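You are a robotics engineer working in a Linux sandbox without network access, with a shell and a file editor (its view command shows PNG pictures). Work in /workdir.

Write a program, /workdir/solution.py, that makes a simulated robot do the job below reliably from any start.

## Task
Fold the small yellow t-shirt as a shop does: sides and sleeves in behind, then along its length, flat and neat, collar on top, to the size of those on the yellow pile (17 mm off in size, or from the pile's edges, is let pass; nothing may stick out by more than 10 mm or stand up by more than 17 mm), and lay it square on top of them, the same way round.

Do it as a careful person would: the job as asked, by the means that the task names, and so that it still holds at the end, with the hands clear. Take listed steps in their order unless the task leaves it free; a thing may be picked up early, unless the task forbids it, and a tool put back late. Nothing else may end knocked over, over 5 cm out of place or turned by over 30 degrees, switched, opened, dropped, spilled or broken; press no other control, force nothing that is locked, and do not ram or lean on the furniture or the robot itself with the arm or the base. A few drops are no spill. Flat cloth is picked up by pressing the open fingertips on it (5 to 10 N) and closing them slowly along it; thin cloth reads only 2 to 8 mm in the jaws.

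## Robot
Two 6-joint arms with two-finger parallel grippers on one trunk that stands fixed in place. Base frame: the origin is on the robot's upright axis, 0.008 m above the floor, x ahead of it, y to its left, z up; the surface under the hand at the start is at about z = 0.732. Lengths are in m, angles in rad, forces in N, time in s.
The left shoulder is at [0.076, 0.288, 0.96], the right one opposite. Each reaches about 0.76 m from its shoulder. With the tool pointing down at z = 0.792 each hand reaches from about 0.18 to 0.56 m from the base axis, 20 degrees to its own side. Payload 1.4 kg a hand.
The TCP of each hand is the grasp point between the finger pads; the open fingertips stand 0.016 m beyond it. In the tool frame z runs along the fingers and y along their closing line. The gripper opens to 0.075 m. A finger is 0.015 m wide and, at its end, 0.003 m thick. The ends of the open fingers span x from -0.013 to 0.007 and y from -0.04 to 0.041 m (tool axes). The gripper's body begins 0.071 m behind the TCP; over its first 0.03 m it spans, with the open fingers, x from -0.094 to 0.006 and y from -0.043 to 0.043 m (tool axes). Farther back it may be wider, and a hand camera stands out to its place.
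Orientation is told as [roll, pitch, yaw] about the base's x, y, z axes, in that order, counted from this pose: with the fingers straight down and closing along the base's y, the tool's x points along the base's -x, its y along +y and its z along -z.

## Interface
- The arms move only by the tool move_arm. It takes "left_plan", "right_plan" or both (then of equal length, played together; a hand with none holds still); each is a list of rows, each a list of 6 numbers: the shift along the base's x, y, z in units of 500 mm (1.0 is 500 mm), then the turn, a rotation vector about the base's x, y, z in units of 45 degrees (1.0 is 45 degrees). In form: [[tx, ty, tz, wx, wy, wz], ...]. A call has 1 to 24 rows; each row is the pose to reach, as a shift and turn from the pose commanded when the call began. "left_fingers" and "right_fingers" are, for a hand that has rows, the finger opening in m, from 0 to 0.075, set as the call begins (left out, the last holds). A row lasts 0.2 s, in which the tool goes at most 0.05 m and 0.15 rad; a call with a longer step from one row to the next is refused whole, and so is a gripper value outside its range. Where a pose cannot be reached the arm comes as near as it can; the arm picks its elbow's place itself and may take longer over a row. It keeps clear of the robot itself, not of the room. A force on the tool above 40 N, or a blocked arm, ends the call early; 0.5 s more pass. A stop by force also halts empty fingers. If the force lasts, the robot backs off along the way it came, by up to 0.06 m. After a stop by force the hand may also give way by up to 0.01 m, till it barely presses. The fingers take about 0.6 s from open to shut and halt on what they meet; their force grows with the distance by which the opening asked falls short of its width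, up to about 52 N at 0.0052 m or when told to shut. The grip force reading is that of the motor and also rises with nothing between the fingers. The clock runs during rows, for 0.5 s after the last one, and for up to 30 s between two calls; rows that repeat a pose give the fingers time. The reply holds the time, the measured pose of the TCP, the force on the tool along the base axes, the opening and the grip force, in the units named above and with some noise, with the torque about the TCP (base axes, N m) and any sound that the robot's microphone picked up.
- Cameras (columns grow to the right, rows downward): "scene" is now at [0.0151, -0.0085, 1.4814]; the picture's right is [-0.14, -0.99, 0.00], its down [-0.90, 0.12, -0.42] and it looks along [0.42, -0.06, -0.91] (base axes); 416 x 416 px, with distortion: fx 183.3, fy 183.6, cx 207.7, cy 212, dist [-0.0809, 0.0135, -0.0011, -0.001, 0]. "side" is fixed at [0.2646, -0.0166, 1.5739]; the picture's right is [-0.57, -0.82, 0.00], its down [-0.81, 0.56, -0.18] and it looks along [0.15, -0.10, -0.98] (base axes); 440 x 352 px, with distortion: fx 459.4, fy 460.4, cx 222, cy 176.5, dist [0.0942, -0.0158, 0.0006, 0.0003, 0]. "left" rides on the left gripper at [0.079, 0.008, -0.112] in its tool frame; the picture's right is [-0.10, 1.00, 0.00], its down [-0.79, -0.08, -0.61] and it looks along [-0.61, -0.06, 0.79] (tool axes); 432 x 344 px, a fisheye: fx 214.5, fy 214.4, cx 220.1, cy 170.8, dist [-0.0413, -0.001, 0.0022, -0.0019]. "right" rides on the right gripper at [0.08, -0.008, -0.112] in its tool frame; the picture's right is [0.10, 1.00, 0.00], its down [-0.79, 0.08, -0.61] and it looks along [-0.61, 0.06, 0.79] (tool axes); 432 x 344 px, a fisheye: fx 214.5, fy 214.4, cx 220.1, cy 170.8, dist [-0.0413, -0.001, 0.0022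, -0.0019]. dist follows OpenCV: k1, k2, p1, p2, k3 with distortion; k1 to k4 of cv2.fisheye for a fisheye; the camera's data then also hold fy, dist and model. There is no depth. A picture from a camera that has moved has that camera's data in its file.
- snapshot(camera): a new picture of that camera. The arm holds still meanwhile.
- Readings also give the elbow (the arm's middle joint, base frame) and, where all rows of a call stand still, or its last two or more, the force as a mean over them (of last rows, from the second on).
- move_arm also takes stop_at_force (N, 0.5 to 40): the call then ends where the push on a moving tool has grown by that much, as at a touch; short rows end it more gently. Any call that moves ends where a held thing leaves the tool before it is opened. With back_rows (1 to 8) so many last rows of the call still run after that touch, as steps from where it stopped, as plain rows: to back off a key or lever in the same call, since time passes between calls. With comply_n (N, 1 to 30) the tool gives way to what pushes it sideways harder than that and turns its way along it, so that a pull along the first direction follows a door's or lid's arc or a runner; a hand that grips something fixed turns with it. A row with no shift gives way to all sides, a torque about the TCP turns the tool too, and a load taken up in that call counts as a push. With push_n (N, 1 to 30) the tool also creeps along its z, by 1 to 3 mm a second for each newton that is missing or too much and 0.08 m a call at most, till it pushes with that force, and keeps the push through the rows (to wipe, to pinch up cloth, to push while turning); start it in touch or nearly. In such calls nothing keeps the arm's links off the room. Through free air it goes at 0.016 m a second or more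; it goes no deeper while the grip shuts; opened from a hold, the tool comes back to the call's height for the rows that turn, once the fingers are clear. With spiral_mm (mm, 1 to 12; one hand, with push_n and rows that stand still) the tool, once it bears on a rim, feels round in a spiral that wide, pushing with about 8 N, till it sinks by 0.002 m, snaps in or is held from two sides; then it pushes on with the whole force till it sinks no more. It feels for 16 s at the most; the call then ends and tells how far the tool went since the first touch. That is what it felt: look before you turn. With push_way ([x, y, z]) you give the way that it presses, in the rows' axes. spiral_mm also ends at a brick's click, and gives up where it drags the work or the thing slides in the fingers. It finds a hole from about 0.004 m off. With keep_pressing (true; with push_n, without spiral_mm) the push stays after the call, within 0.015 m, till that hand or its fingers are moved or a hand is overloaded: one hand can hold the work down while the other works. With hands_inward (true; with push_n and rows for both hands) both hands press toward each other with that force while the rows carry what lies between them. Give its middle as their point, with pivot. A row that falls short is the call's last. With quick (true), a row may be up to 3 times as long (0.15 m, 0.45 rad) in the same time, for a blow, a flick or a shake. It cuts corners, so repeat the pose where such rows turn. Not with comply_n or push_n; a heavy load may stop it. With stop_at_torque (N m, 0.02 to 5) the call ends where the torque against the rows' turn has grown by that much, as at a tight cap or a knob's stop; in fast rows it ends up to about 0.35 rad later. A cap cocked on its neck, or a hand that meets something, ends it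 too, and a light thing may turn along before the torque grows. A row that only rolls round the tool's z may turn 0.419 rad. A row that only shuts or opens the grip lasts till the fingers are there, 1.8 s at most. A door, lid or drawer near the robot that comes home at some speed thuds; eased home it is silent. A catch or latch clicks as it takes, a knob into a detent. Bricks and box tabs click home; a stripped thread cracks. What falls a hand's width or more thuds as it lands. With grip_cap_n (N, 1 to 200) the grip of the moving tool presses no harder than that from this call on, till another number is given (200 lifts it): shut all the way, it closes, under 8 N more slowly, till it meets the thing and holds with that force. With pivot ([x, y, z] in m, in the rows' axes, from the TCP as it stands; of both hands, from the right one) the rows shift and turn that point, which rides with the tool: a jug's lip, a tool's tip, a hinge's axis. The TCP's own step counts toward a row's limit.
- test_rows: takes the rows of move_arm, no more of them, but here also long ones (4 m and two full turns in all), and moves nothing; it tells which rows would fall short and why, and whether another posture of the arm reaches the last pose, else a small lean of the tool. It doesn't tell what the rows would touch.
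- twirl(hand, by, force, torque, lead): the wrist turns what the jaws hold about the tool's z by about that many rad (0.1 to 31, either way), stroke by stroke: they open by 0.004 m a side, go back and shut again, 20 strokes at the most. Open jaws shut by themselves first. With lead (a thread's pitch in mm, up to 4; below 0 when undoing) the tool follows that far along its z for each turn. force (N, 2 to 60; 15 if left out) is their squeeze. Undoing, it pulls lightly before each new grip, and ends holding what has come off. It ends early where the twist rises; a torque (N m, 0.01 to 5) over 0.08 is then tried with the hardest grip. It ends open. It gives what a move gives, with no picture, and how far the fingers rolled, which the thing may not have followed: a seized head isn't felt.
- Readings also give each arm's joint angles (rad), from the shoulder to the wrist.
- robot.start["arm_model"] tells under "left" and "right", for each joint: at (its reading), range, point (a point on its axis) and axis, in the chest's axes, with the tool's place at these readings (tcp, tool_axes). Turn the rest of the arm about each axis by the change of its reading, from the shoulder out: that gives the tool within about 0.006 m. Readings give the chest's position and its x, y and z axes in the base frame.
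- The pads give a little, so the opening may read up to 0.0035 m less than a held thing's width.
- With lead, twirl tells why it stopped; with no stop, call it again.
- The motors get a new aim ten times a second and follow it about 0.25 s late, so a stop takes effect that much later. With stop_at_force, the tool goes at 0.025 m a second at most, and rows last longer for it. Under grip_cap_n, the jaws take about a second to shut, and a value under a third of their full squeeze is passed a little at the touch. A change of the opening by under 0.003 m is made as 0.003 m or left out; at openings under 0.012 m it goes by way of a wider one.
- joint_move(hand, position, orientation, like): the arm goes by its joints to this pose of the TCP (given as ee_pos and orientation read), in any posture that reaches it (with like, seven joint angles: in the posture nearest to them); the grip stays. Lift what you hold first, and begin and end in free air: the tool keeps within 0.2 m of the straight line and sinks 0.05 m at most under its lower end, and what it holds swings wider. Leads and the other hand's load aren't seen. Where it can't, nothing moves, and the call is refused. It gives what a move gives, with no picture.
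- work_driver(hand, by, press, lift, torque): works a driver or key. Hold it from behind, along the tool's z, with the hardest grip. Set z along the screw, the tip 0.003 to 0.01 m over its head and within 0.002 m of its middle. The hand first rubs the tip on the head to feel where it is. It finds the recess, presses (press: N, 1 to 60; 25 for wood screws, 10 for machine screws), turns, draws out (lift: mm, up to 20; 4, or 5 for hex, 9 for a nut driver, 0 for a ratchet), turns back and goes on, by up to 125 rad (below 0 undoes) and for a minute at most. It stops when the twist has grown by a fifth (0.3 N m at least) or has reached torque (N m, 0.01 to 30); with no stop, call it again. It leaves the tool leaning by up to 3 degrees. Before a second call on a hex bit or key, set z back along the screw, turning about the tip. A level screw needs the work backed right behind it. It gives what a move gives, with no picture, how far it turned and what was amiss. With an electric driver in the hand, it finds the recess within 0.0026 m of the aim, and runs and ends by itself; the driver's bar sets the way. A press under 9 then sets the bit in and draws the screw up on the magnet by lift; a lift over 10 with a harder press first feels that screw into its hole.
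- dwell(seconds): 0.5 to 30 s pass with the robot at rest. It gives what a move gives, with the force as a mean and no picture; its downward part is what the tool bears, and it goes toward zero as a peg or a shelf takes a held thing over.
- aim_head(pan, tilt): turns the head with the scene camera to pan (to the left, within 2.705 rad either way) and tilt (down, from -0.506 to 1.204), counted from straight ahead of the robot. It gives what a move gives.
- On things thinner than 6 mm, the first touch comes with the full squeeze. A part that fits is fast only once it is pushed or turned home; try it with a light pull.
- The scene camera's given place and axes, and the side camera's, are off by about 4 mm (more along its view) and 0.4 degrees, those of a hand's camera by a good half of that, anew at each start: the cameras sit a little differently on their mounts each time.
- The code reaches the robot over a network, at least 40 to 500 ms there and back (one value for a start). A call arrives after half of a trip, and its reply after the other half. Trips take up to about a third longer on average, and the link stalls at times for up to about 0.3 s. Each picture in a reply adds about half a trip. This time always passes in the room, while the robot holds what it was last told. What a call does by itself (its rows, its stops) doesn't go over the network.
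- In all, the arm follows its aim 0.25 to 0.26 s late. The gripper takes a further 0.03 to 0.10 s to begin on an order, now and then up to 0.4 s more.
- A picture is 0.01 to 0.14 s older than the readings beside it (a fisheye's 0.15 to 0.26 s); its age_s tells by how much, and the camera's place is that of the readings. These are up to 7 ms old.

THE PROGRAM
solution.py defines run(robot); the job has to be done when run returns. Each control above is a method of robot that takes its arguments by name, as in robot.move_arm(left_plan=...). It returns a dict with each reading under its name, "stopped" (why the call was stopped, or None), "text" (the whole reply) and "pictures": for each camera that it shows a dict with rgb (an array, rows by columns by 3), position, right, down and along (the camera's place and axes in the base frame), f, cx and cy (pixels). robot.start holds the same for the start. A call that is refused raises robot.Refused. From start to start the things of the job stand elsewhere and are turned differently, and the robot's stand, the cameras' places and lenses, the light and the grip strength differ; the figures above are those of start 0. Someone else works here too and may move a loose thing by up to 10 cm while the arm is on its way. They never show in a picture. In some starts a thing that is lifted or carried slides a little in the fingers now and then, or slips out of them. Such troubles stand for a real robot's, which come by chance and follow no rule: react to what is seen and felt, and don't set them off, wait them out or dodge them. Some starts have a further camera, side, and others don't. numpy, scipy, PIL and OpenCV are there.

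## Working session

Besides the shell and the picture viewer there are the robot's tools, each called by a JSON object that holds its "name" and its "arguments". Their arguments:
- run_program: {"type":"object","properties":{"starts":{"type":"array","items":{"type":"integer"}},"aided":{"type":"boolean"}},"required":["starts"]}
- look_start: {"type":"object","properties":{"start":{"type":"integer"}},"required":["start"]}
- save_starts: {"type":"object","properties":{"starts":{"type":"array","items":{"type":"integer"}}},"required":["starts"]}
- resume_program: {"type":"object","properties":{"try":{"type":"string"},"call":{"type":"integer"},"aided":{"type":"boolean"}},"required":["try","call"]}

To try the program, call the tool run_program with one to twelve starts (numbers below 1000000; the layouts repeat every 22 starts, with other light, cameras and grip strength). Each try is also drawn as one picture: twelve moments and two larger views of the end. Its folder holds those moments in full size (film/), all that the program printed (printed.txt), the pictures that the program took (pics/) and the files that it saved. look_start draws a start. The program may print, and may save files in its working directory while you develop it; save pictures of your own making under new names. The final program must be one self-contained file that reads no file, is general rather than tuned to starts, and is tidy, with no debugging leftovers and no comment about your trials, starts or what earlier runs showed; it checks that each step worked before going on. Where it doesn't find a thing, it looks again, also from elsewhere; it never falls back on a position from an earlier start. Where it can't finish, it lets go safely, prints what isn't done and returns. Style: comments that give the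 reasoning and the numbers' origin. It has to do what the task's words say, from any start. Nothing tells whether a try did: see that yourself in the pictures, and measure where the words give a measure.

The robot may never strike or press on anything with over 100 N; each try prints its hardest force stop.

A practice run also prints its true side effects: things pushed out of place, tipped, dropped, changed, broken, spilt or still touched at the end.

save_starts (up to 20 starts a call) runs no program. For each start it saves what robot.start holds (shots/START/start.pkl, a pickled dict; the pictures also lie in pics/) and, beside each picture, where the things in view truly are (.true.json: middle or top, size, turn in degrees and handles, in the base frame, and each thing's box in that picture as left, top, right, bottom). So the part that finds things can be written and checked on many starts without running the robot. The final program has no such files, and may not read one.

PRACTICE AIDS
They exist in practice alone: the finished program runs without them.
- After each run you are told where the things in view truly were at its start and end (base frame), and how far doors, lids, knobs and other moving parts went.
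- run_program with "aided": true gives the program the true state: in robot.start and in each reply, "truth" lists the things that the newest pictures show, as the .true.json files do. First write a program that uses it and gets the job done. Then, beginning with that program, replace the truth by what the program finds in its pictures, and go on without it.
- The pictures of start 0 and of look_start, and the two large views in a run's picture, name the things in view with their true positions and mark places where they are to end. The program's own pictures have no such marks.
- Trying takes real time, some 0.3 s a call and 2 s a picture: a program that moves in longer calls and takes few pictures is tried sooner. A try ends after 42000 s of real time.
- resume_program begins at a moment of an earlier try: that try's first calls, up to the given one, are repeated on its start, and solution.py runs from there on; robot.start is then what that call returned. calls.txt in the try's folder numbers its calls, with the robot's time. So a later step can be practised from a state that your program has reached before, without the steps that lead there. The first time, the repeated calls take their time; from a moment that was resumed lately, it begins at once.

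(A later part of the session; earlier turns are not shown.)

View /tmp/m0.png

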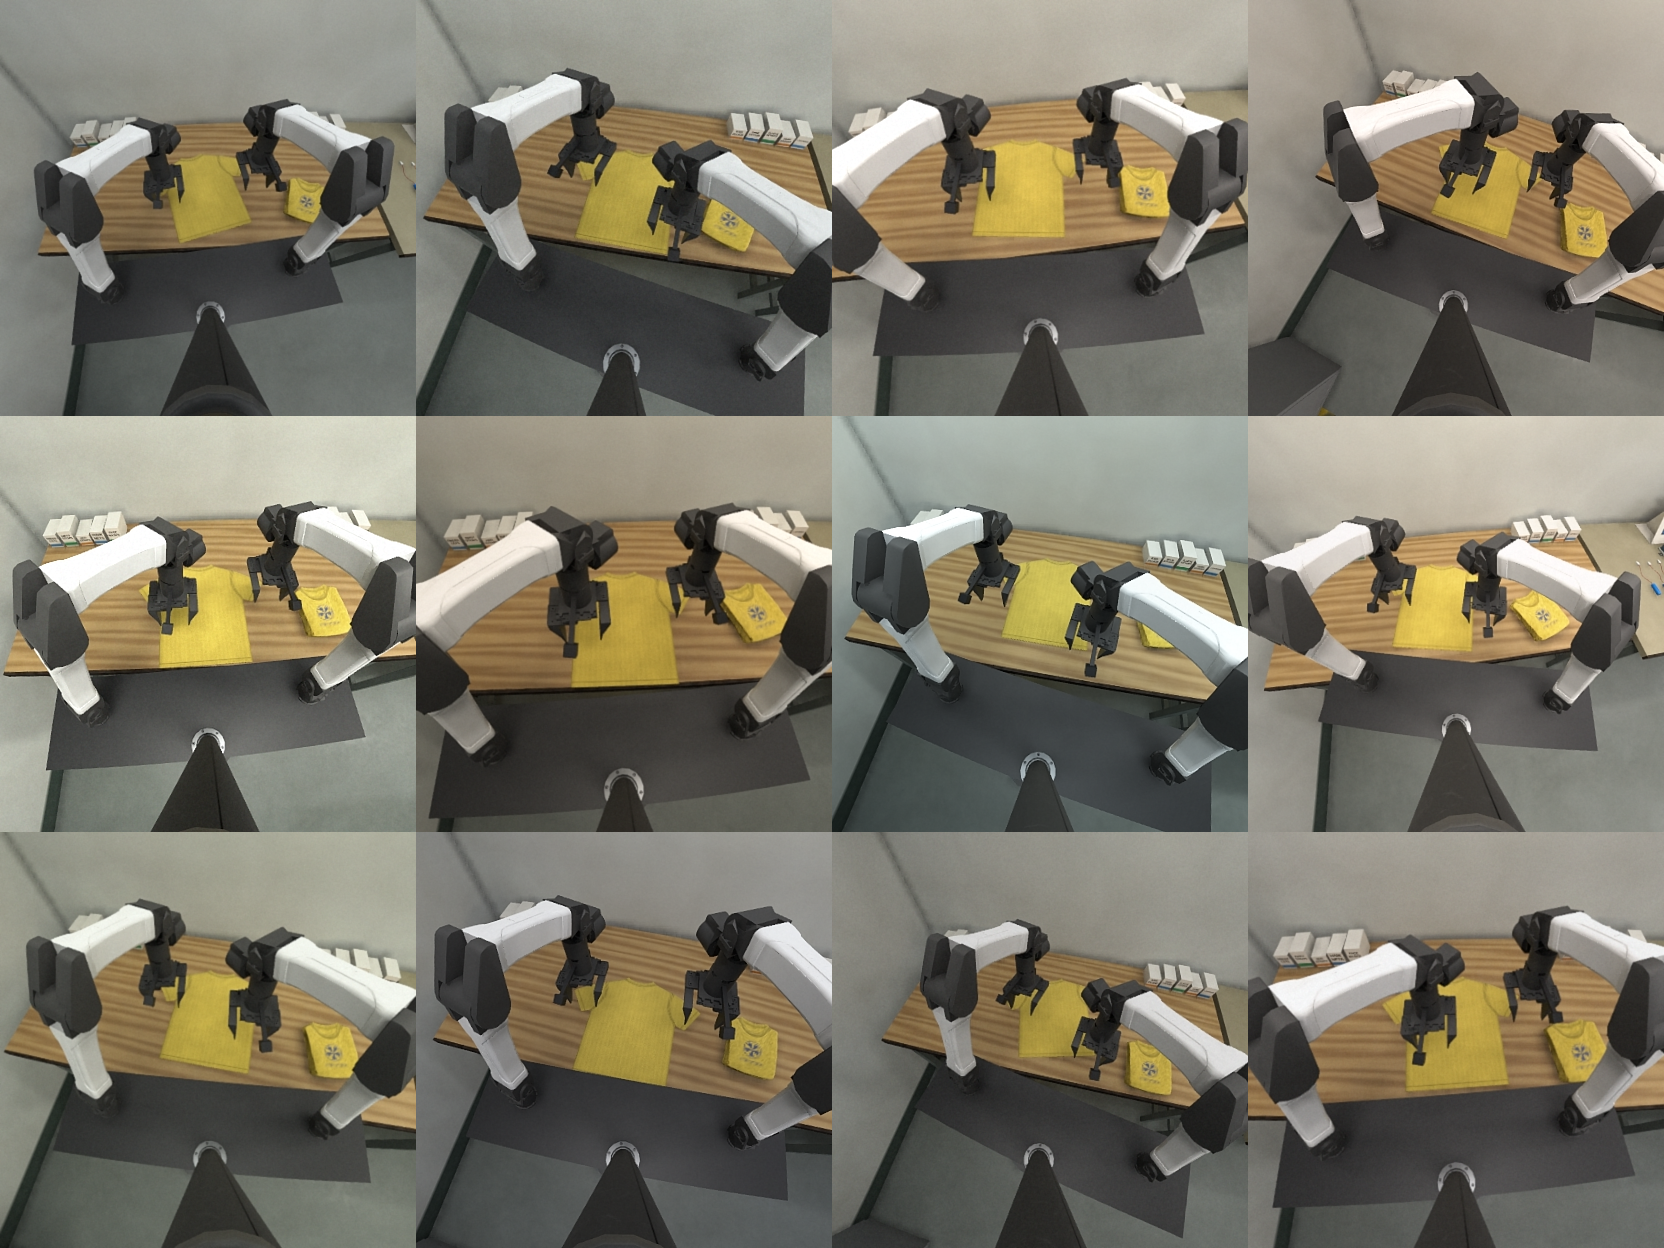

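View /tmp/m1.png

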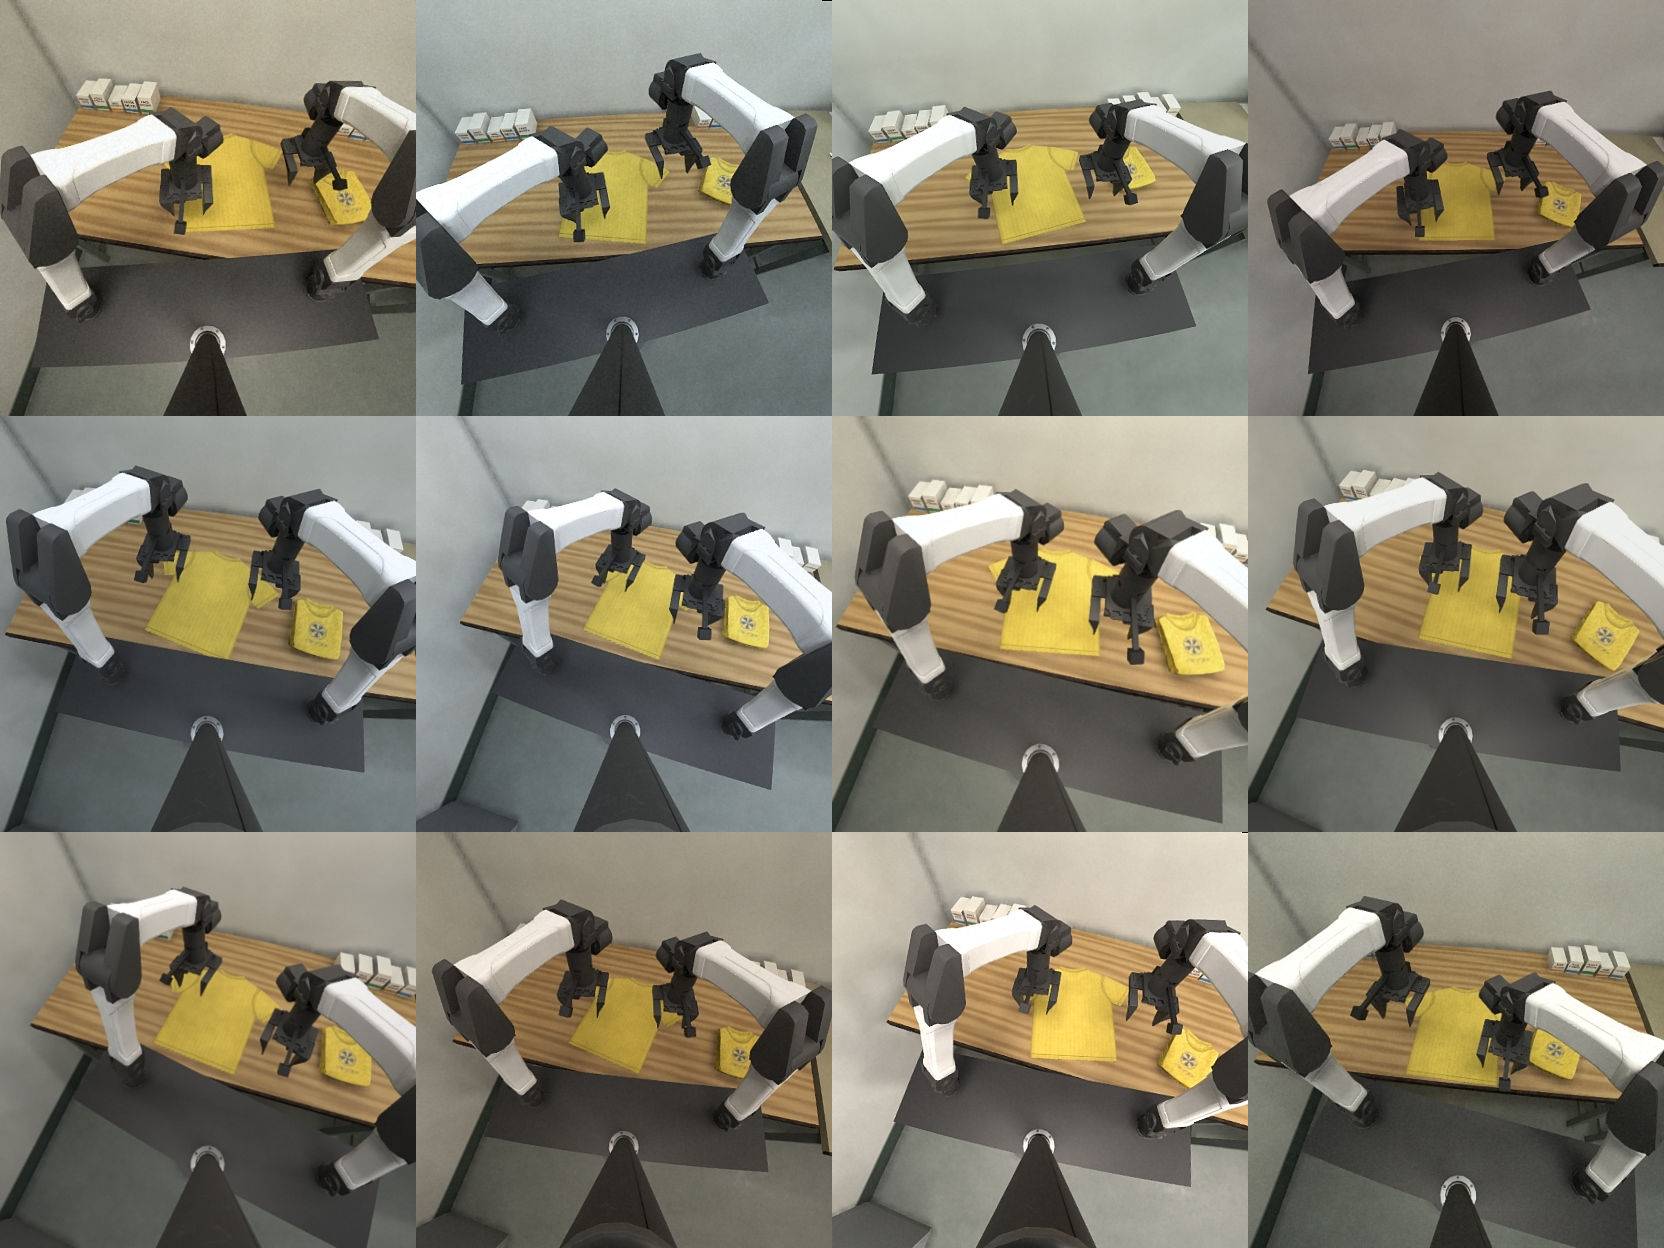

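```bash
cd /workdir && mkdir -p dev && cat > dev/cam.py <<'EOF'
import numpy as np, cv2
def project(pic, P):
    P=np.asarray(P,float); d=P-np.asarray(pic['position'])
    x=d@np.asarray(pic['right']); y=d@np.asarray(pic['down']); z=d@np.asarray(pic['along'])
    k=pic['dist']
    if pic.get('model')=='fisheye':
        r=np.hypot(x,y); th=np.arctan2(r,z); t2=th*th
        td=th*(1+t2*(k[0]+t2*(k[1]+t2*(k[2]+t2*k[3]))))
        s=td/np.maximum(r,1e-9); u,v=x*s,y*s
        bad=th>1.35
    else:
        bad=z<0.02; z=np.maximum(z,0.02); a,b=x/z,y/z; r2=a*a+b*b
        g=1+r2*(k[0]+r2*(k[1]+r2*k[4]))
        u=a*g+2*k[2]*a*b+k[3]*(r2+2*a*a); v=b*g+k[2]*(r2+2*b*b)+2*k[3]*a*b
        bad=bad|(r2>3.5)
    uv=np.stack([pic['f']*u+pic['cx'],pic.get('fy',pic['f'])*v+pic['cy']],-1)
    uv[bad]=-1e4
    return uv
def ortho(pic,z,x0=0.1,x1=0.9,y0=-0.8,y1=0.6,res=0.002):
    xs=np.arange(x1,x0,-res); ys=np.arange(y1,y0,-res)
    X,Y=np.meshgrid(xs,ys,indexing='ij')
    uv=project(pic,np.stack([X,Y,np.full_like(X,z)],-1)).astype(np.float32)
    return cv2.remap(np.ascontiguousarray(pic['rgb']),uv[...,0],uv[...,1],cv2.INTER_CUBIC)
EOF
python3 -c "
import sys; sys.path.insert(0,'dev')
from cam import *
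import pickle, json
from PIL import Image
out=[]
for s in (2,18):
    d=pickle.load(open(f'shots/{s}/start.pkl','rb'))
    t=json.load(open(f'shots/{s}/pics/000_scene.true.json'))['things']
    z=t[0]['centre'][2]
    row=[]
    for c in ('scene','side'):
        o=ortho(d['pictures'][c],z).copy()
        for p in t[0]['corners']+[t[0]['neck'],t[1]['centre']]:
            cv2.circle(o,(int((0.6-p[1])/.002),int((0.9-p[0])/.002)),2,(255,0,0),-1)
        row.append(o)
    out.append(np.hstack(row))
Image.fromarray(np.vstack(out)).save('/tmp/a.png')
"; pip list 2>/dev/null | head -50; which gcc g++ cc clang
```

```text
which: no gcc in (/usr/local/sbin:/usr/local/bin:/usr/sbin:/usr/bin:/sbin:/bin)
which: no g++ in (/usr/local/sbin:/usr/local/bin:/usr/sbin:/usr/bin:/sbin:/bin)
which: no cc in (/usr/local/sbin:/usr/local/bin:/usr/sbin:/usr/bin:/sbin:/bin)
which: no clang in (/usr/local/sbin:/usr/local/bin:/usr/sbin:/usr/bin:/sbin:/bin)
```

View /tmp/a.png

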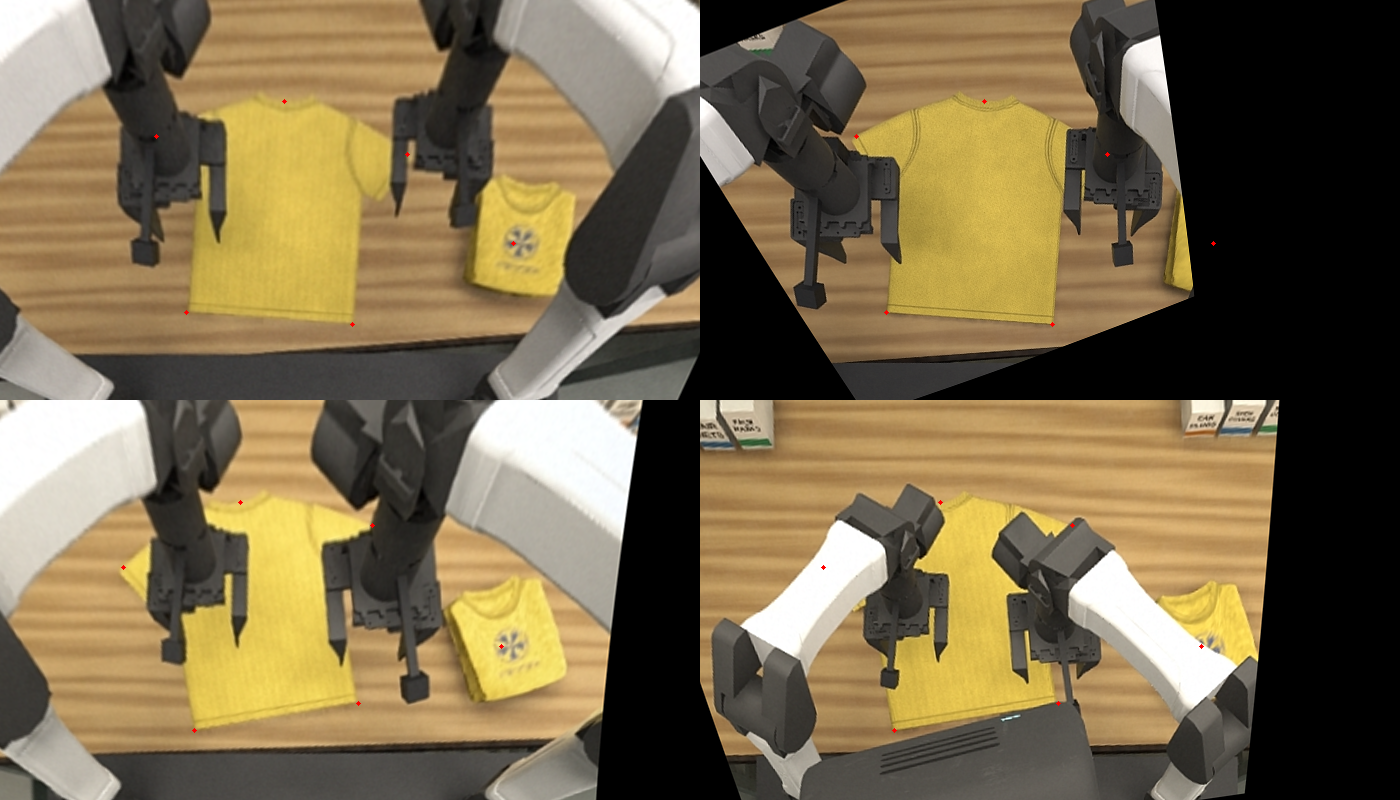

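{"name": "look_start", "arguments": {"start": 2}}

```text
t: 0.0
left_ee_pos: [0.2982, 0.152, 0.9807]
left_orientation: [0.002, -0.003, -0.002]
left_ft_force: [0.0, -0.1, -0.9]
left_moment: [0.02, 0.01, 0.03]
left_finger_gap: 0.075
left_finger_force: 0.0
left_joint angles: [0.485, 0.176, 0.0, 1.63, 1.333, 1.574, 0.483]
left_elbow: [0.1181, 0.269, 1.22]
right_ee_pos: [0.3522, -0.1786, 0.9483]
right_orientation: [0.007, -0.002, 0.004]
right_ft_force: [0.2, 0.7, 0.1]
right_moment: [-0.04, 0.02, 0.0]
right_finger_gap: 0.075
right_finger_force: 0.1
right_joint angles: [0.344, 0.328, 0.0, 1.567, 1.243, 1.566, 0.342]
right_elbow: [0.159, -0.2639, 1.2101]
chest position: [0.0001, 0.0001, 0.9599]
chest axes: [[1.0, 0.0, 0.0], [0.0, 1.0, 0.0], [0.0, 0.0, 1.0]]
head pan, tilt: [-0.059, 1.141]
pictures: runs/003_start2/pics/000_scene.png, runs/003_start2/pics/000_right.png, runs/003_start2/pics/000_left.png, runs/003_start2/pics/000_side.png
```

```bash
cd /workdir && cat > dev/kin0.py <<'EOF'
import numpy as np, pickle
from scipy.spatial.transform import Rotation as Rot
d=pickle.load(open('/workdir/shots/0/start.pkl','rb'))
for h in ('left','right'):
    m=d['arm_model'][h]
    q0=np.array(m['at']); pts=np.array(m['point']); ax=np.array(m['axis'])
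    q=np.array([0,0,0,np.pi/2,0,np.pi/2,0])
    R=np.eye(3); t=np.zeros(3)
    for i in range(7):
        print(i,(R@pts[i]+t).round(4),(R@ax[i]).round(3))
        Ri=Rot.from_rotvec(ax[i]*(q[i]-q0[i])).as_matrix()
        t=t+R@(pts[i]-Ri@pts[i]); R=R@Ri
    print((R@m['tcp']+t).round(4)); print((R@np.array(m['tool_axes']).T).round(3))
EOF
python3 dev/kin0.py
```

```text
0 [ 0.06    0.3    -0.0409] [ 0.  0. -1.]
1 [0.08   0.2999 0.    ] [0. 1. 0.]
2 [0.08   0.2999 0.    ] [0. 0. 0.]
3 [0.08  0.3   0.264] [ 0.  1. -0.]
4 [0.3249 0.3    0.324 ] [ 0.  1. -0.]
5 [0.3989 0.3    0.3636] [ 0. -0.  1.]
6 [0.4342 0.3    0.3241] [-1.  0. -0.]
[0.5652 0.3    0.2801]
[[ 0.  0.  1.]
 [ 0.  1. -0.]
 [-1. -0.  0.]]
0 [ 0.06   -0.3    -0.0409] [0. 0. 1.]
1 [ 0.08   -0.2999 -0.    ] [-0.  1.  0.]
2 [ 0.08   -0.2999 -0.    ] [0. 0. 0.]
3 [ 0.08   -0.3     0.2641] [-0.  1. -0.]
4 [ 0.325  -0.2999  0.324 ] [-0.  1.  0.]
5 [ 0.3991 -0.3     0.3635] [-0. -0. -1.]
6 [ 0.4343 -0.3     0.324 ] [ 1.  0. -0.]
[ 0.5654 -0.3     0.28  ]
[[-0. -0.  1.]
 [ 0.  1.  0.]
 [-1.  0. -0.]]
```

```bash
cd /workdir && cat > dev/base.py <<'EOF'
import time, pickle
import numpy as np, cv2
from scipy.spatial.transform import Rotation as Rot, Slerp
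from PIL import Image

DOWN = np.diag([-1.0, 1.0, -1.0])
HANDS = ("left", "right")
def rz(a): return Rot.from_rotvec([0,0,a]).as_matrix()
def ry(a): return Rot.from_rotvec([0,a,0]).as_matrix()
def rx(a): return Rot.from_rotvec([a,0,0]).as_matrix()
def rv(v): return Rot.from_rotvec(v).as_matrix()
def logr(R): return Rot.from_matrix(R).as_rotvec()

class Rig:
    def __init__(s, robot):
        s.robot=robot; s.r=robot.start; s.n=0
        s.cmd={h:s.pose(h) for h in HANDS}
        s.t0=time.time()
    def pose(s,h):
        return np.array(s.r[h+'_ee_pos'],float), Rot.from_euler('xyz',s.r[h+'_orientation']).as_matrix()@DOWN
    def log(s,tag,hands=HANDS):
        for h in hands:
            p,R=s.pose(h)
            print(f"{tag:10s} t={s.r['t']:.1f} rt={time.time()-s.t0:.0f} {h[0]} p={p.round(4)} err={((p-s.cmd[h][0])*1e3).round(1)} rerr={np.degrees(logr(R@s.cmd[h][1].T)).round(1)} F={s.r[h+'_ft_force']} gap={s.r[h+'_finger_gap']} gf={s.r[h+'_finger_force']} stop={s.r['stopped']}")
    def path(s, paths, fingers=None, tag='', **kw):
        n=max(len(v) for v in paths.values())
        for i in range(0,n,24):
            a=dict(kw)
            for h,v in paths.items():
                v=list(v)+[v[-1]]*(n-len(v)); p0,R0=s.cmd[h]
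                a[h+'_plan']=[[*map(float,(p-p0)/0.5),*map(float,logr(R@R0.T)/(np.pi/4))] for p,R in v[i:i+24]]
                if fingers and h in fingers and i==0: a[h+'_fingers']=fingers[h]
                s.cmd[h]=v[min(i+23,n-1)]
            s.r=s.robot.move_arm(**a)
            if s.r['stopped']: break
        s.log(tag,list(paths))
        return s.r
    def go(s, goals, step=0.04, turn=0.13, fingers=None, tag='', hold=0, **kw):
        n=1
        for h,(p,R) in goals.items():
            n=max(n,int(np.ceil(np.linalg.norm(np.array(p)-s.cmd[h][0])/step)),int(np.ceil(np.linalg.norm(logr(R@s.cmd[h][1].T))/turn)))
        P={}
        for h,(p,R) in goals.items():
            p0,R0=s.cmd[h]; w=logr(R@R0.T); p=np.array(p,float)
            P[h]=[(p0+(p-p0)*k/n, rv(w*k/n)@R0) for k in range(1,n+1)]+[(p,R)]*hold
        return s.path(P,fingers,tag,**kw)
    def snap(s,cam,tag=''):
        r=s.robot.snapshot(camera=cam); pic=r['pictures'][cam]
        s.n+=1
        pickle.dump(r,open(f's{s.n:02d}_{cam}_{tag}.pkl','wb'))
        if 'truth' in r:
            s.truth=r['truth']
        return pic
EOF
cat > dev/e1.py <<'EOF'
def run(robot):
    g=Rig(robot)
    print(robot.start.get('truth'))
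    T=robot.start['truth']; T=T['things'] if isinstance(T,dict) else T
    sh=[t for t in T if 'small' in t['name']][0]
    c=np.array(sh['own_corners']); z=c[0,2]
    g.go({'left':([0.25,0.5,0.98],rz(0.5)@DOWN),'right':([0.15,-0.65,1.0],rz(-1.0)@DOWN)},tag='park')
    print(g.r['text']); print(list(g.r['pictures']))
    g.snap('scene'); g.snap('side')
    u=(c[1]-c[0])/np.linalg.norm(c[1]-c[0]); v=np.array([u[1],-u[0],0])
    p=c[0]+0.02*u+0.06*v
    R=rz(np.pi/2)@DOWN
    # left hand looks from the side
    RL=rz(-1.3)@ry(-0.3)@DOWN
    g.go({'right':(p+[0,0,0.08],R),'left':(p+[0.0,0.17,0.10],RL)},fingers={'right':0.06},tag='over')
    g.snap('right'); g.snap('left')
    for dz in (0.04,0.03,0.025,0.02,0.015,0.01,0.005,0.0):
        g.go({'right':(p+[0,0,dz],R)},tag=f'dz{dz}')
    g.snap('right'); g.snap('left')
    for f in (0.045,0.03,0.015,0.0):
        g.go({'right':g.cmd['right']},fingers={'right':f},tag=f'f{f}')
    print(g.r['text'])
    g.snap('right'); g.snap('left')
    g.go({'right':(p+[0,0.01,0.06],R)},step=0.015,tag='lift')
    g.snap('right'); g.snap('left'); g.snap('side')
    g.go({'right':(p+[0,0.05,0.10],R),'left':(p+[0.0,0.25,0.10],RL)},step=0.015,tag='lift')
    g.snap('right'); g.snap('left'); g.snap('side'); g.snap('scene')
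    g.go({'right':(p+[0,0.11,0.035],R)},step=0.015,tag='lay')
    g.snap('right'); g.snap('left'); g.snap('side'); g.snap('scene')
    g.go({'right':g.cmd['right']},fingers={'right':0.04},tag='open')
    g.go({'right':(p+[0,0.0,0.15],R)},step=0.03,tag='up')
    g.snap('right'); g.snap('left'); g.snap('side'); g.snap('scene')
    print(g.truth)
EOF
cat dev/base.py dev/e1.py > solution.py
```

```text
(no output)
```

{"name": "run_program", "arguments": {"starts": [4], "aided": true}}

```text
start 4: the program ran to its end; ended at 46 s after 42 calls; force stops 0; side effects: none; picture: runs/004_start4/film.png
truly, at the start (base frame, m): small yellow t-shirt middle [0.431, -0.02, 0.745], its own corners (two of the hem, then the upper outer ends) [[0.196, -0.182, 0.744], [0.203, 0.151, 0.744], [0.55, 0.229, 0.744], [0.54, -0.275, 0.745]], the middle of its top edge [0.634, -0.025, 0.744], 100% lying open; folded yellow t-shirt middle [0.369, -0.49, 0.773], turned -87.0 degrees; folded yellow t-shirt middle [0.381, -0.483, 0.752], turned -90.0 degrees
truly, at the end (base frame, m): small yellow t-shirt middle [0.409, -0.019, 0.747], its own corners (two of the hem, then the upper outer ends) [[0.214, -0.081, 0.765], [0.193, 0.14, 0.744], [0.549, 0.213, 0.744], [0.464, -0.27, 0.744]], the middle of its top edge [0.607, -0.048, 0.744], 89% lying open; folded yellow t-shirt middle [0.369, -0.49, 0.773], turned -87.0 degrees; folded yellow t-shirt middle [0.381, -0.483, 0.752], turned -90.0 degrees
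, 2.9, 19.8] gap=0.004 gf=10.8 stop=None
t: 29.4
left_ee_pos: [0.2555, 0.037, 0.8503]
left_orientation: [-0.016, -0.284, -1.189]
left_ft_force: [0.6, -1.3, -0.2]
left_mean force: [1.28, -1.97, -0.49]
left_moment: [-0.01, -0.02, 0.0]
left_finger_gap: 0.0751
left_finger_force: 0.0
left_joint angles: [0.92, 0.244, 0.0, 2.073, 0.553, 1.48, -0.26]
left_elbow: [0.1108, 0.2328, 1.2162]
right_ee_pos: [0.2403, -0.1959, 0.7601]
right_orientation: [0.038, 0.018, 1.4]
right_ft_force: [-0.4, 2.9, 19.8]
right_mean force: [-1.02, 2.33, 19.53]
right_moment: [0.38, -0.03, 0.05]
right_finger_gap: 0.004
right_finger_force: 10.8
right_joint angles: [0.654, 0.339, 0.0, 2.454, 0.389, 1.555, -0.745]
right_elbow: [0.1448, -0.234, 1.209]
right joints allow a turn about the tool's z of: [3.142, -0.698]
chest position: [0.0001, -0.0001, 0.96]
chest axes: [[1.0, 0.0, 0.0002], [0.0, 1.0, -0.0002], [-0.0002, 0.0002, 1.0]]
head pan, tilt: [-0.094, 1.147]
stops so far: 1
lift       t=32.1 rt=132 r p=[ 0.2481 -0.1824  0.8154] err=[ -8.3 -29.1  11.4] rerr=[ 0.4  0.2 -8.9] F=[0.3, -0.6, -2.4] gap=0.0038 gf=10.8 stop=None
lift       t=35.4 rt=150 r p=[ 0.248  -0.1427  0.8561] err=[ -8.4 -29.4  12.1] rerr=[ 0.2  0.2 -8.9] F=[0.6, -0.7, -1.0] gap=0.0038 gf=10.7 stop=None
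lift       t=35.4 rt=150 l p=[0.2548 0.1179 0.8501] err=[-1.6 31.2  6.1] rerr=[0.7 1.2 6.4] F=[1.4, -1.1, -0.5] gap=0.0751 gf=0.0 stop=None
lay        t=39.1 rt=171 r p=[ 0.2479 -0.0836  0.7914] err=[ -8.5 -30.3  12.4] rerr=[ 0.   0.3 -8.9] F=[-1.2, -2.2, 2.6] gap=0.0038 gf=10.5 stop=None
open       t=42.1 rt=192 r p=[ 0.2483 -0.0842  0.7905] err=[ -8.1 -30.9  11.5] rerr=[ 0.   0.4 -9. ] F=[-1.0, -0.4, 1.0] gap=0.0398 gf=0.1 stop=None
up         t=44.1 rt=202 r p=[ 0.2507 -0.1949  0.9054] err=[ -5.7 -31.6  11.4] rerr=[ 0.   0.2 -9.1] F=[1.9, 2.0, -1.3] gap=0.0398 gf=0.1 stop=None
[{'name': 'small yellow t-shirt', 'centre': [0.409, -0.019, 0.747], 'corners': [[0.193, 0.14, 0.744], [0.452, -0.274, 0.745], [0.616, -0.104, 0.744], [0.539, 0.222, 0.745]], 'top_z': 0.789, 'own_corners': [[0.214, -0.081, 0.765], [0.193, 0.14, 0.744], [0.549, 0.213, 0.744], [0.464, -0.27, 0.744]], 'lies_open': 0.89, 'neck': [0.607, -0.048, 0.744]}, {'name': 'folded yellow t-shirt', 'centre': [0.369, -0.49, 0.773], 'size': [0.189, 0.229, 0.021], 'yaw': -87.0, 'tilt': 0, 'foot_top_z': [0.763, 0.784]}, {'name': 'folded yellow t-shirt', 'centre': [0.381, -0.483, 0.752], 'size': [0.189, 0.229, 0.021], 'yaw': -90.0, 'tilt': 0, 'foot_top_z': [0.74, 0.765]}]
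```

```bash
cd /workdir; ls runs/004_start4 runs/004_start4/*/ | head -120; cat runs/004_start4/printed.txt | cut -c1-260; cat runs/004_start4/calls.txt | cut -c1-200 | head -50
```

```text
runs/004_start4:
calls.txt
film
film.png
pics
printed.txt
s01_scene_.pkl
s02_side_.pkl
s03_right_.pkl
s04_left_.pkl
s05_right_.pkl
s06_left_.pkl
s07_right_.pkl
s08_left_.pkl
s09_right_.pkl
s10_left_.pkl
s11_side_.pkl
s12_right_.pkl
s13_left_.pkl
s14_side_.pkl
s15_scene_.pkl
s16_right_.pkl
s17_left_.pkl
s18_side_.pkl
s19_scene_.pkl
s20_right_.pkl
s21_left_.pkl
s22_side_.pkl
s23_scene_.pkl
solution.py

runs/004_start4/film/:
00_0s.png
01_3s.png
02_9s.png
03_15s.png
04_20s.png
05_29s.png
06_29s.png
07_35s.png
08_37s.png
09_41s.png
10_46s.png
11_46s.png

runs/004_start4/pics/:
000_left.json
000_left.png
000_right.json
000_right.png
000_scene.json
000_scene.png
000_side.json
000_side.png
002_scene.json
002_scene.png
003_side.json
003_side.png
006_right.json
006_right.png
007_left.json
007_left.png
017_right.json
017_right.png
018_left.json
018_left.png
025_right.json
025_right.png
026_left.json
026_left.png
028_right.json
028_right.png
029_left.json
029_left.png
030_side.json
030_side.png
033_right.json
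033_right.png
034_left.json
034_left.png
035_side.json
035_side.png
036_scene.json
036_scene.png
038_right.json
038_right.png
039_left.json
039_left.png
040_side.json
040_side.png
041_scene.json
041_scene.png
044_right.json
044_right.png
045_left.json
045_left.png
046_side.json
046_side.png
047_scene.json
047_scene.png
[{'name': 'small yellow t-shirt', 'centre': [0.431, -0.02, 0.745], 'corners': [[0.203, 0.151, 0.744], [0.196, -0.182, 0.744], [0.54, -0.275, 0.745], [0.55, 0.229, 0.744]], 'top_z': 0.751, 'own_corners': [[0.196, -0.182, 0.744], [0.203, 0.151, 0.744], [0.55, 0.
park       t=3.1 rt=2 l p=[0.2512 0.5005 0.9786] err=[ 1.2  0.5 -1.4] rerr=[ 0.3 -0.4 -0.1] F=[-1.1, -1.1, -0.5] gap=0.0751 gf=0.1 stop=None
park       t=3.1 rt=2 r p=[ 0.1478 -0.6486  0.999 ] err=[-2.2  1.4 -1. ] rerr=[-0.5  0.   0.2] F=[-1.8, 6.8, -2.5] gap=0.0751 gf=0.0 stop=None
t: 3.1
left_ee_pos: [0.2512, 0.5005, 0.9786]
left_orientation: [0.002, -0.009, 0.499]
left_ft_force: [-1.1, -1.1, -0.5]
left_moment: [0.02, -0.01, 0.06]
left_finger_gap: 0.0751
left_finger_force: 0.1
left_joint angles: [-0.766, 0.169, 0.0, 1.646, 1.318, 1.571, -0.267]
left_elbow: [0.106, 0.345, 1.2197]
right_ee_pos: [0.1478, -0.6486, 0.999]
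right_orientation: [-0.005, -0.007, -0.997]
right_ft_force: [-1.8, 6.8, -2.5]
right_moment: [0.0, 0.01, 0.06]
right_finger_gap: 0.0751
right_finger_force: 0.0
right_joint angles: [-1.288, 0.525, 0.0, 1.08, 1.527, 1.573, -0.291]
right_elbow: [0.103, -0.4459, 1.1879]
left joints allow a turn about the tool's z of: [1.745, -2.443]
right joints allow a turn about the tool's z of: [0.0, -1.745]
chest position: [0.0003, -0.0002, 0.96]
chest axes: [[1.0, 0.0, 0.0], [0.0, 1.0, 0.0], [0.0, 0.0, 1.0]]
head pan, tilt: [-0.094, 1.147]
[]
over       t=8.8 rt=5 r p=[ 0.2492 -0.193   0.8357] err=[ -7.2 -29.7  11.7] rerr=[ 0.   0.1 -9. ] F=[2.3, 2.8, -0.8] gap=0.0599 gf=0.1 stop=stopped in row 20 (left hand): the arm was blocked (arm near the other arm); the commanded pose is now the measured one
over       t=8.8 rt=5 l p=[0.2554 0.0369 0.8503] err=[-1.  30.2  6.3] rerr=[0.6 1.1 6.1] F=[1.9, -2.6, 0.5] gap=0.0751 gf=0.1 stop=stopped in row 20 (left hand): the arm was blocked (arm near the other arm); the commanded pose is now the measured one
dz0.04     t=10.7 rt=7 r p=[ 0.2507 -0.1932  0.7958] err=[ -5.7 -29.9  11.8] rerr=[ 0.   0.1 -9.3] F=[-1.1, 1.0, 1.8] gap=0.0599 gf=0.0 stop=None
dz0.03     t=11.7 rt=8 r p=[ 0.2501 -0.1937  0.7862] err=[ -6.3 -30.4  12.2] rerr=[ 0.   0.2 -9.3] F=[-1.8, 0.0, 1.2] gap=0.0599 gf=0.1 stop=None
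dz0.025    t=12.7 rt=8 r p=[ 0.2489 -0.1931  0.7809] err=[ -7.5 -29.8  11.9] rerr=[ 0.   0.1 -9.1] F=[0.2, 0.0, 1.9] gap=0.0599 gf=0.1 stop=None
dz0.02     t=13.6 rt=9 r p=[ 0.2489 -0.1942  0.7762] err=[ -7.5 -30.9  12.2] rerr=[ 0.   0.2 -9.2] F=[-0.5, 0.0, 1.3] gap=0.0599 gf=0.1 stop=None
dz0.015    t=14.6 rt=9 r p=[ 0.2484 -0.1941  0.772 ] err=[ -8.  -30.8  13. ] rerr=[ 0.   0.2 -9.1] F=[0.0, -0.8, 1.5] gap=0.0599 gf=0.1 stop=None
dz0.01     t=15.6 rt=11 r p=[ 0.249  -0.1938  0.7669] err=[ -7.4 -30.5  12.9] rerr=[ 0.   0.2 -9.2] F=[0.4, -0.5, 2.7] gap=0.0599 gf=0.1 stop=None
dz0.005    t=16.6 rt=15 r p=[ 0.2488 -0.1938  0.7617] err=[ -7.6 -30.5  12.7] rerr=[-0.   0.2 -9.2] F=[-2.8, -0.4, 1.8] gap=0.0599 gf=0.0 stop=None
dz0.0      t=17.6 rt=22 r p=[ 0.2484 -0.1945  0.7604] err=[ -8.  -31.2  16.4] rerr=[-0.4  0.5 -9.2] F=[-0.2, 1.7, 21.8] gap=0.0599 gf=0.0 stop=None
f0.045     t=20.2 rt=44 r p=[ 0.2429 -0.194   0.7598] err=[-13.5 -30.7  15.8] rerr=[-0.   1.8 -9.5] F=[0.3, 2.7, 18.5] gap=0.045 gf=0.9 stop=None
f0.03      t=21.6 rt=54 r p=[ 0.2407 -0.1946  0.7597] err=[-15.7 -31.3  15.7] rerr=[-0.3  2.5 -9.6] F=[-2.2, 1.9, 17.9] gap=0.0292 gf=2.2 stop=None
f0.015     t=23.6 rt=69 r p=[ 0.2402 -0.1955  0.76  ] err=[-16.2 -32.2  16. ] rerr=[-0.6  2.2 -9.9] F=[-3.8, 2.9, 19.6] gap=0.0137 gf=2.6 stop=None
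f0.0       t=29.4 rt=114 r p=[ 0.2403 -0.1959  0.7601] err=[-16.1 -32.6  16.1] rerr=[-0.8  2.3 -9.8] F=[-0.4, 2.9, 19.8] gap=0.004 gf=10.8 stop=None
t: 29.4
left_ee_pos: [0.2555, 0.037, 0.8503]
left_orientation: [-0.016, -0.284, -1.189]
left_ft_force: [0.6, -1.3, -0.2]
left_mean force: [1.28, -1.97, -0.49]
left_moment: [-0.01, -0.02, 0.0]
left_finger_gap: 0.0751
left_finger_force: 0.0
left_joint angles: [0.92, 0.244, 0.0, 2.073, 0.553, 1.48, -0.26]
left_elbow: [0.1108, 0.2328, 1.2162]
right_ee_pos: [0.2403, -0.1959, 0.7601]
right_orientation: [0.038, 0.018, 1.4]
right_ft_force: [-0.4, 2.9, 19.8]
right_mean force: [-1.02, 2.33, 19.53]
right_moment: [0.38, -0.03, 0.05]
right_finger_gap: 0.004
right_finger_force: 10.8
right_joint angles: [0.654, 0.339, 0.0, 2.454, 0.389, 1.555, -0.745]
right_elbow: [0.1448, -0.234, 1.209]
right joints allow a turn about the tool's z of: [3.142, -0.698]
chest position: [0.0001, -0.0001, 0.96]
chest axes: [[1.0, 0.0, 0.0002], [0.0, 1.0, -0.0002], [-0.0002, 0.0002, 1.0]]
head pan, tilt: [-0.094, 1.147]
stops so far: 1
lift       t=32.1 rt=132 r p=[ 0.2481 -0.1824  0.8154] err=[ -8.3 -29.1  11.4] rerr=[ 0.4  0.2 -8.9] F=[0.3, -0.6, -2.4] gap=0.0038 gf=10.8 stop=None
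lift       t=35.4 rt=150 r p=[ 0.248  -0.1427  0.8561] err=[ -8.4 -29.4  12.1] rerr=[ 0.2  0.2 -8.9] F=[0.6, -0.7, -1.0] gap=0.0038 gf=10.7 stop=None
lift       t=35.4 rt=150 l p=[0.2548 0.1179 0.8501] err=[-1.6 31.2  6.1] rerr=[0.7 1.2 6.4] F=[1.4, -1.1, -0.5] gap=0.0751 gf=0.0 stop=None
lay        t=39.1 rt=171 r p=[ 0.2479 -0.0836  0.7914] err=[ -8.5 -30.3  12.4] rerr=[ 0.   0.3 -8.9] F=[-1.2, -2.2, 2.6] gap=0.0038 gf=10.5 stop=None
open       t=42.1 rt=192 r p=[ 0.2483 -0.0842  0.7905] err=[ -8.1 -30.9  11.5] rerr=[ 0.   0.4 -9. ] F=[-1.0, -0.4, 1.0] gap=0.0398 gf=0.1 stop=None
up         t=44.1 rt=202 r p=[ 0.2507 -0.1949  0.9054] err=[ -5.7 -31.6  11.4] rerr=[ 0.   0.2 -9.1] F=[1.9, 2.0, -1.3] gap=0.0398 gf=0.1 stop=None
[{'name': 'small yellow t-shirt', 'centre': [0.409, -0.019, 0.747], 'corners': [[0.193, 0.14, 0.744], [0.452, -0.274, 0.745], [0.616, -0.104, 0.744], [0.539, 0.222, 0.745]], 'top_z': 0.789, 'own_corners': [[0.214, -0.081, 0.765], [0.193, 0.14, 0.744], [0.549, 
1 3.1 s move_arm
2 3.4 s snapshot
3 3.8 s snapshot
4 8.8 s move_arm
5 9.1 s snapshot
6 9.5 s snapshot
7 10.7 s move_arm
8 11.7 s move_arm
9 12.7 s move_arm
10 13.6 s move_arm
11 14.6 s move_arm
12 15.6 s move_arm
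13 16.6 s move_arm
14 17.6 s move_arm
15 17.9 s snapshot
16 18.5 s snapshot
17 20.2 s move_arm
18 21.6 s move_arm
19 23.6 s move_arm
20 29.4 s move_arm
21 29.7 s snapshot
22 30.1 s snapshot
23 32.1 s move_arm
24 32.4 s snapshot
25 32.8 s snapshot
26 33.2 s snapshot
27 35.4 s move_arm
28 35.7 s snapshot
29 36.1 s snapshot
30 36.5 s snapshot
31 37.0 s snapshot
32 39.1 s move_arm
33 39.4 s snapshot
34 39.9 s snapshot
35 40.3 s snapshot
36 40.7 s snapshot
37 42.1 s move_arm
38 44.1 s move_arm
39 44.4 s snapshot
40 44.8 s snapshot
41 45.2 s snapshot
42 45.7 s snapshot
```

View /workdir/runs/004_start4/film.png

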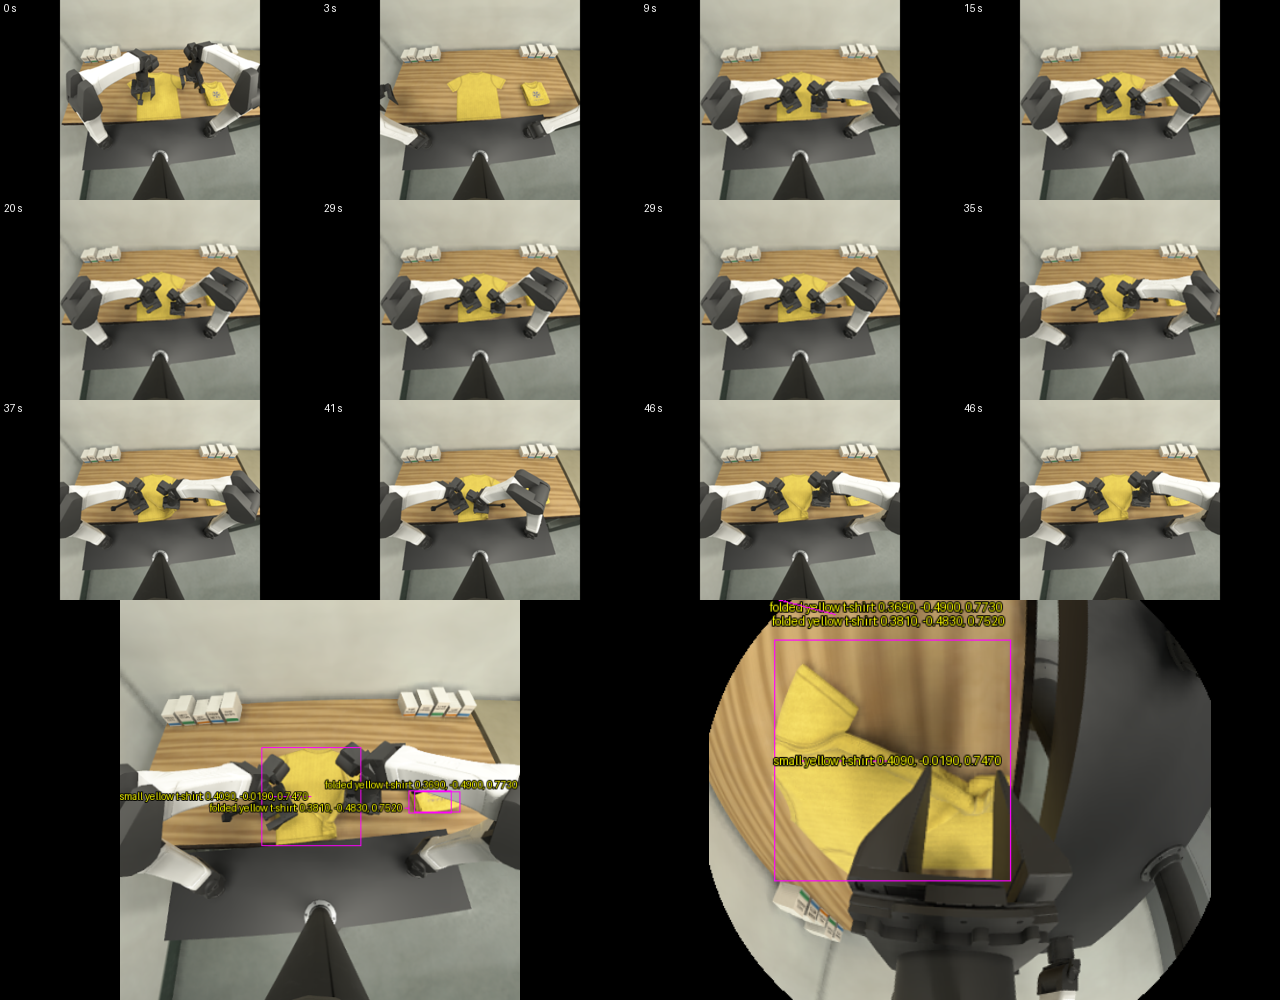

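```bash
cd /workdir && cat > dev/mont.py <<'EOF'
import sys,glob,os
from PIL import Image, ImageDraw
def mont(files,out,cols=4,W=432,H=352,scale=1):
    ims=[Image.open(f).convert('RGB') for f in files]
    W=max(i.width for i in ims);H=max(i.height for i in ims)
    M=Image.new('RGB',(W*cols,H*((len(ims)+cols-1)//cols)))
    for k,(i,f) in enumerate(zip(ims,files)):
        ImageDraw.Draw(i).text((3,3),os.path.basename(f),fill=(255,0,255))
        M.paste(i,(k%cols*W,k//cols*H))
    if scale!=1: M=M.resize((int(M.width*scale),int(M.height*scale)),Image.LANCZOS)
    M.save(out)
if __name__=='__main__':
    cols=int(os.environ.get('C',4)); mont(sys.argv[1:],'/tmp/a.png',cols,scale=float(os.environ.get('S',1)))
EOF
cd runs/004_start4/pics; python3 /workdir/dev/mont.py 003_side.png 017_right.png 018_left.png 025_right.png 026_left.png 028_right.png 029_left.png 033_right.png 034_left.png 038_right.png 039_left.png 045_left.png
```

```text
(no output)
```

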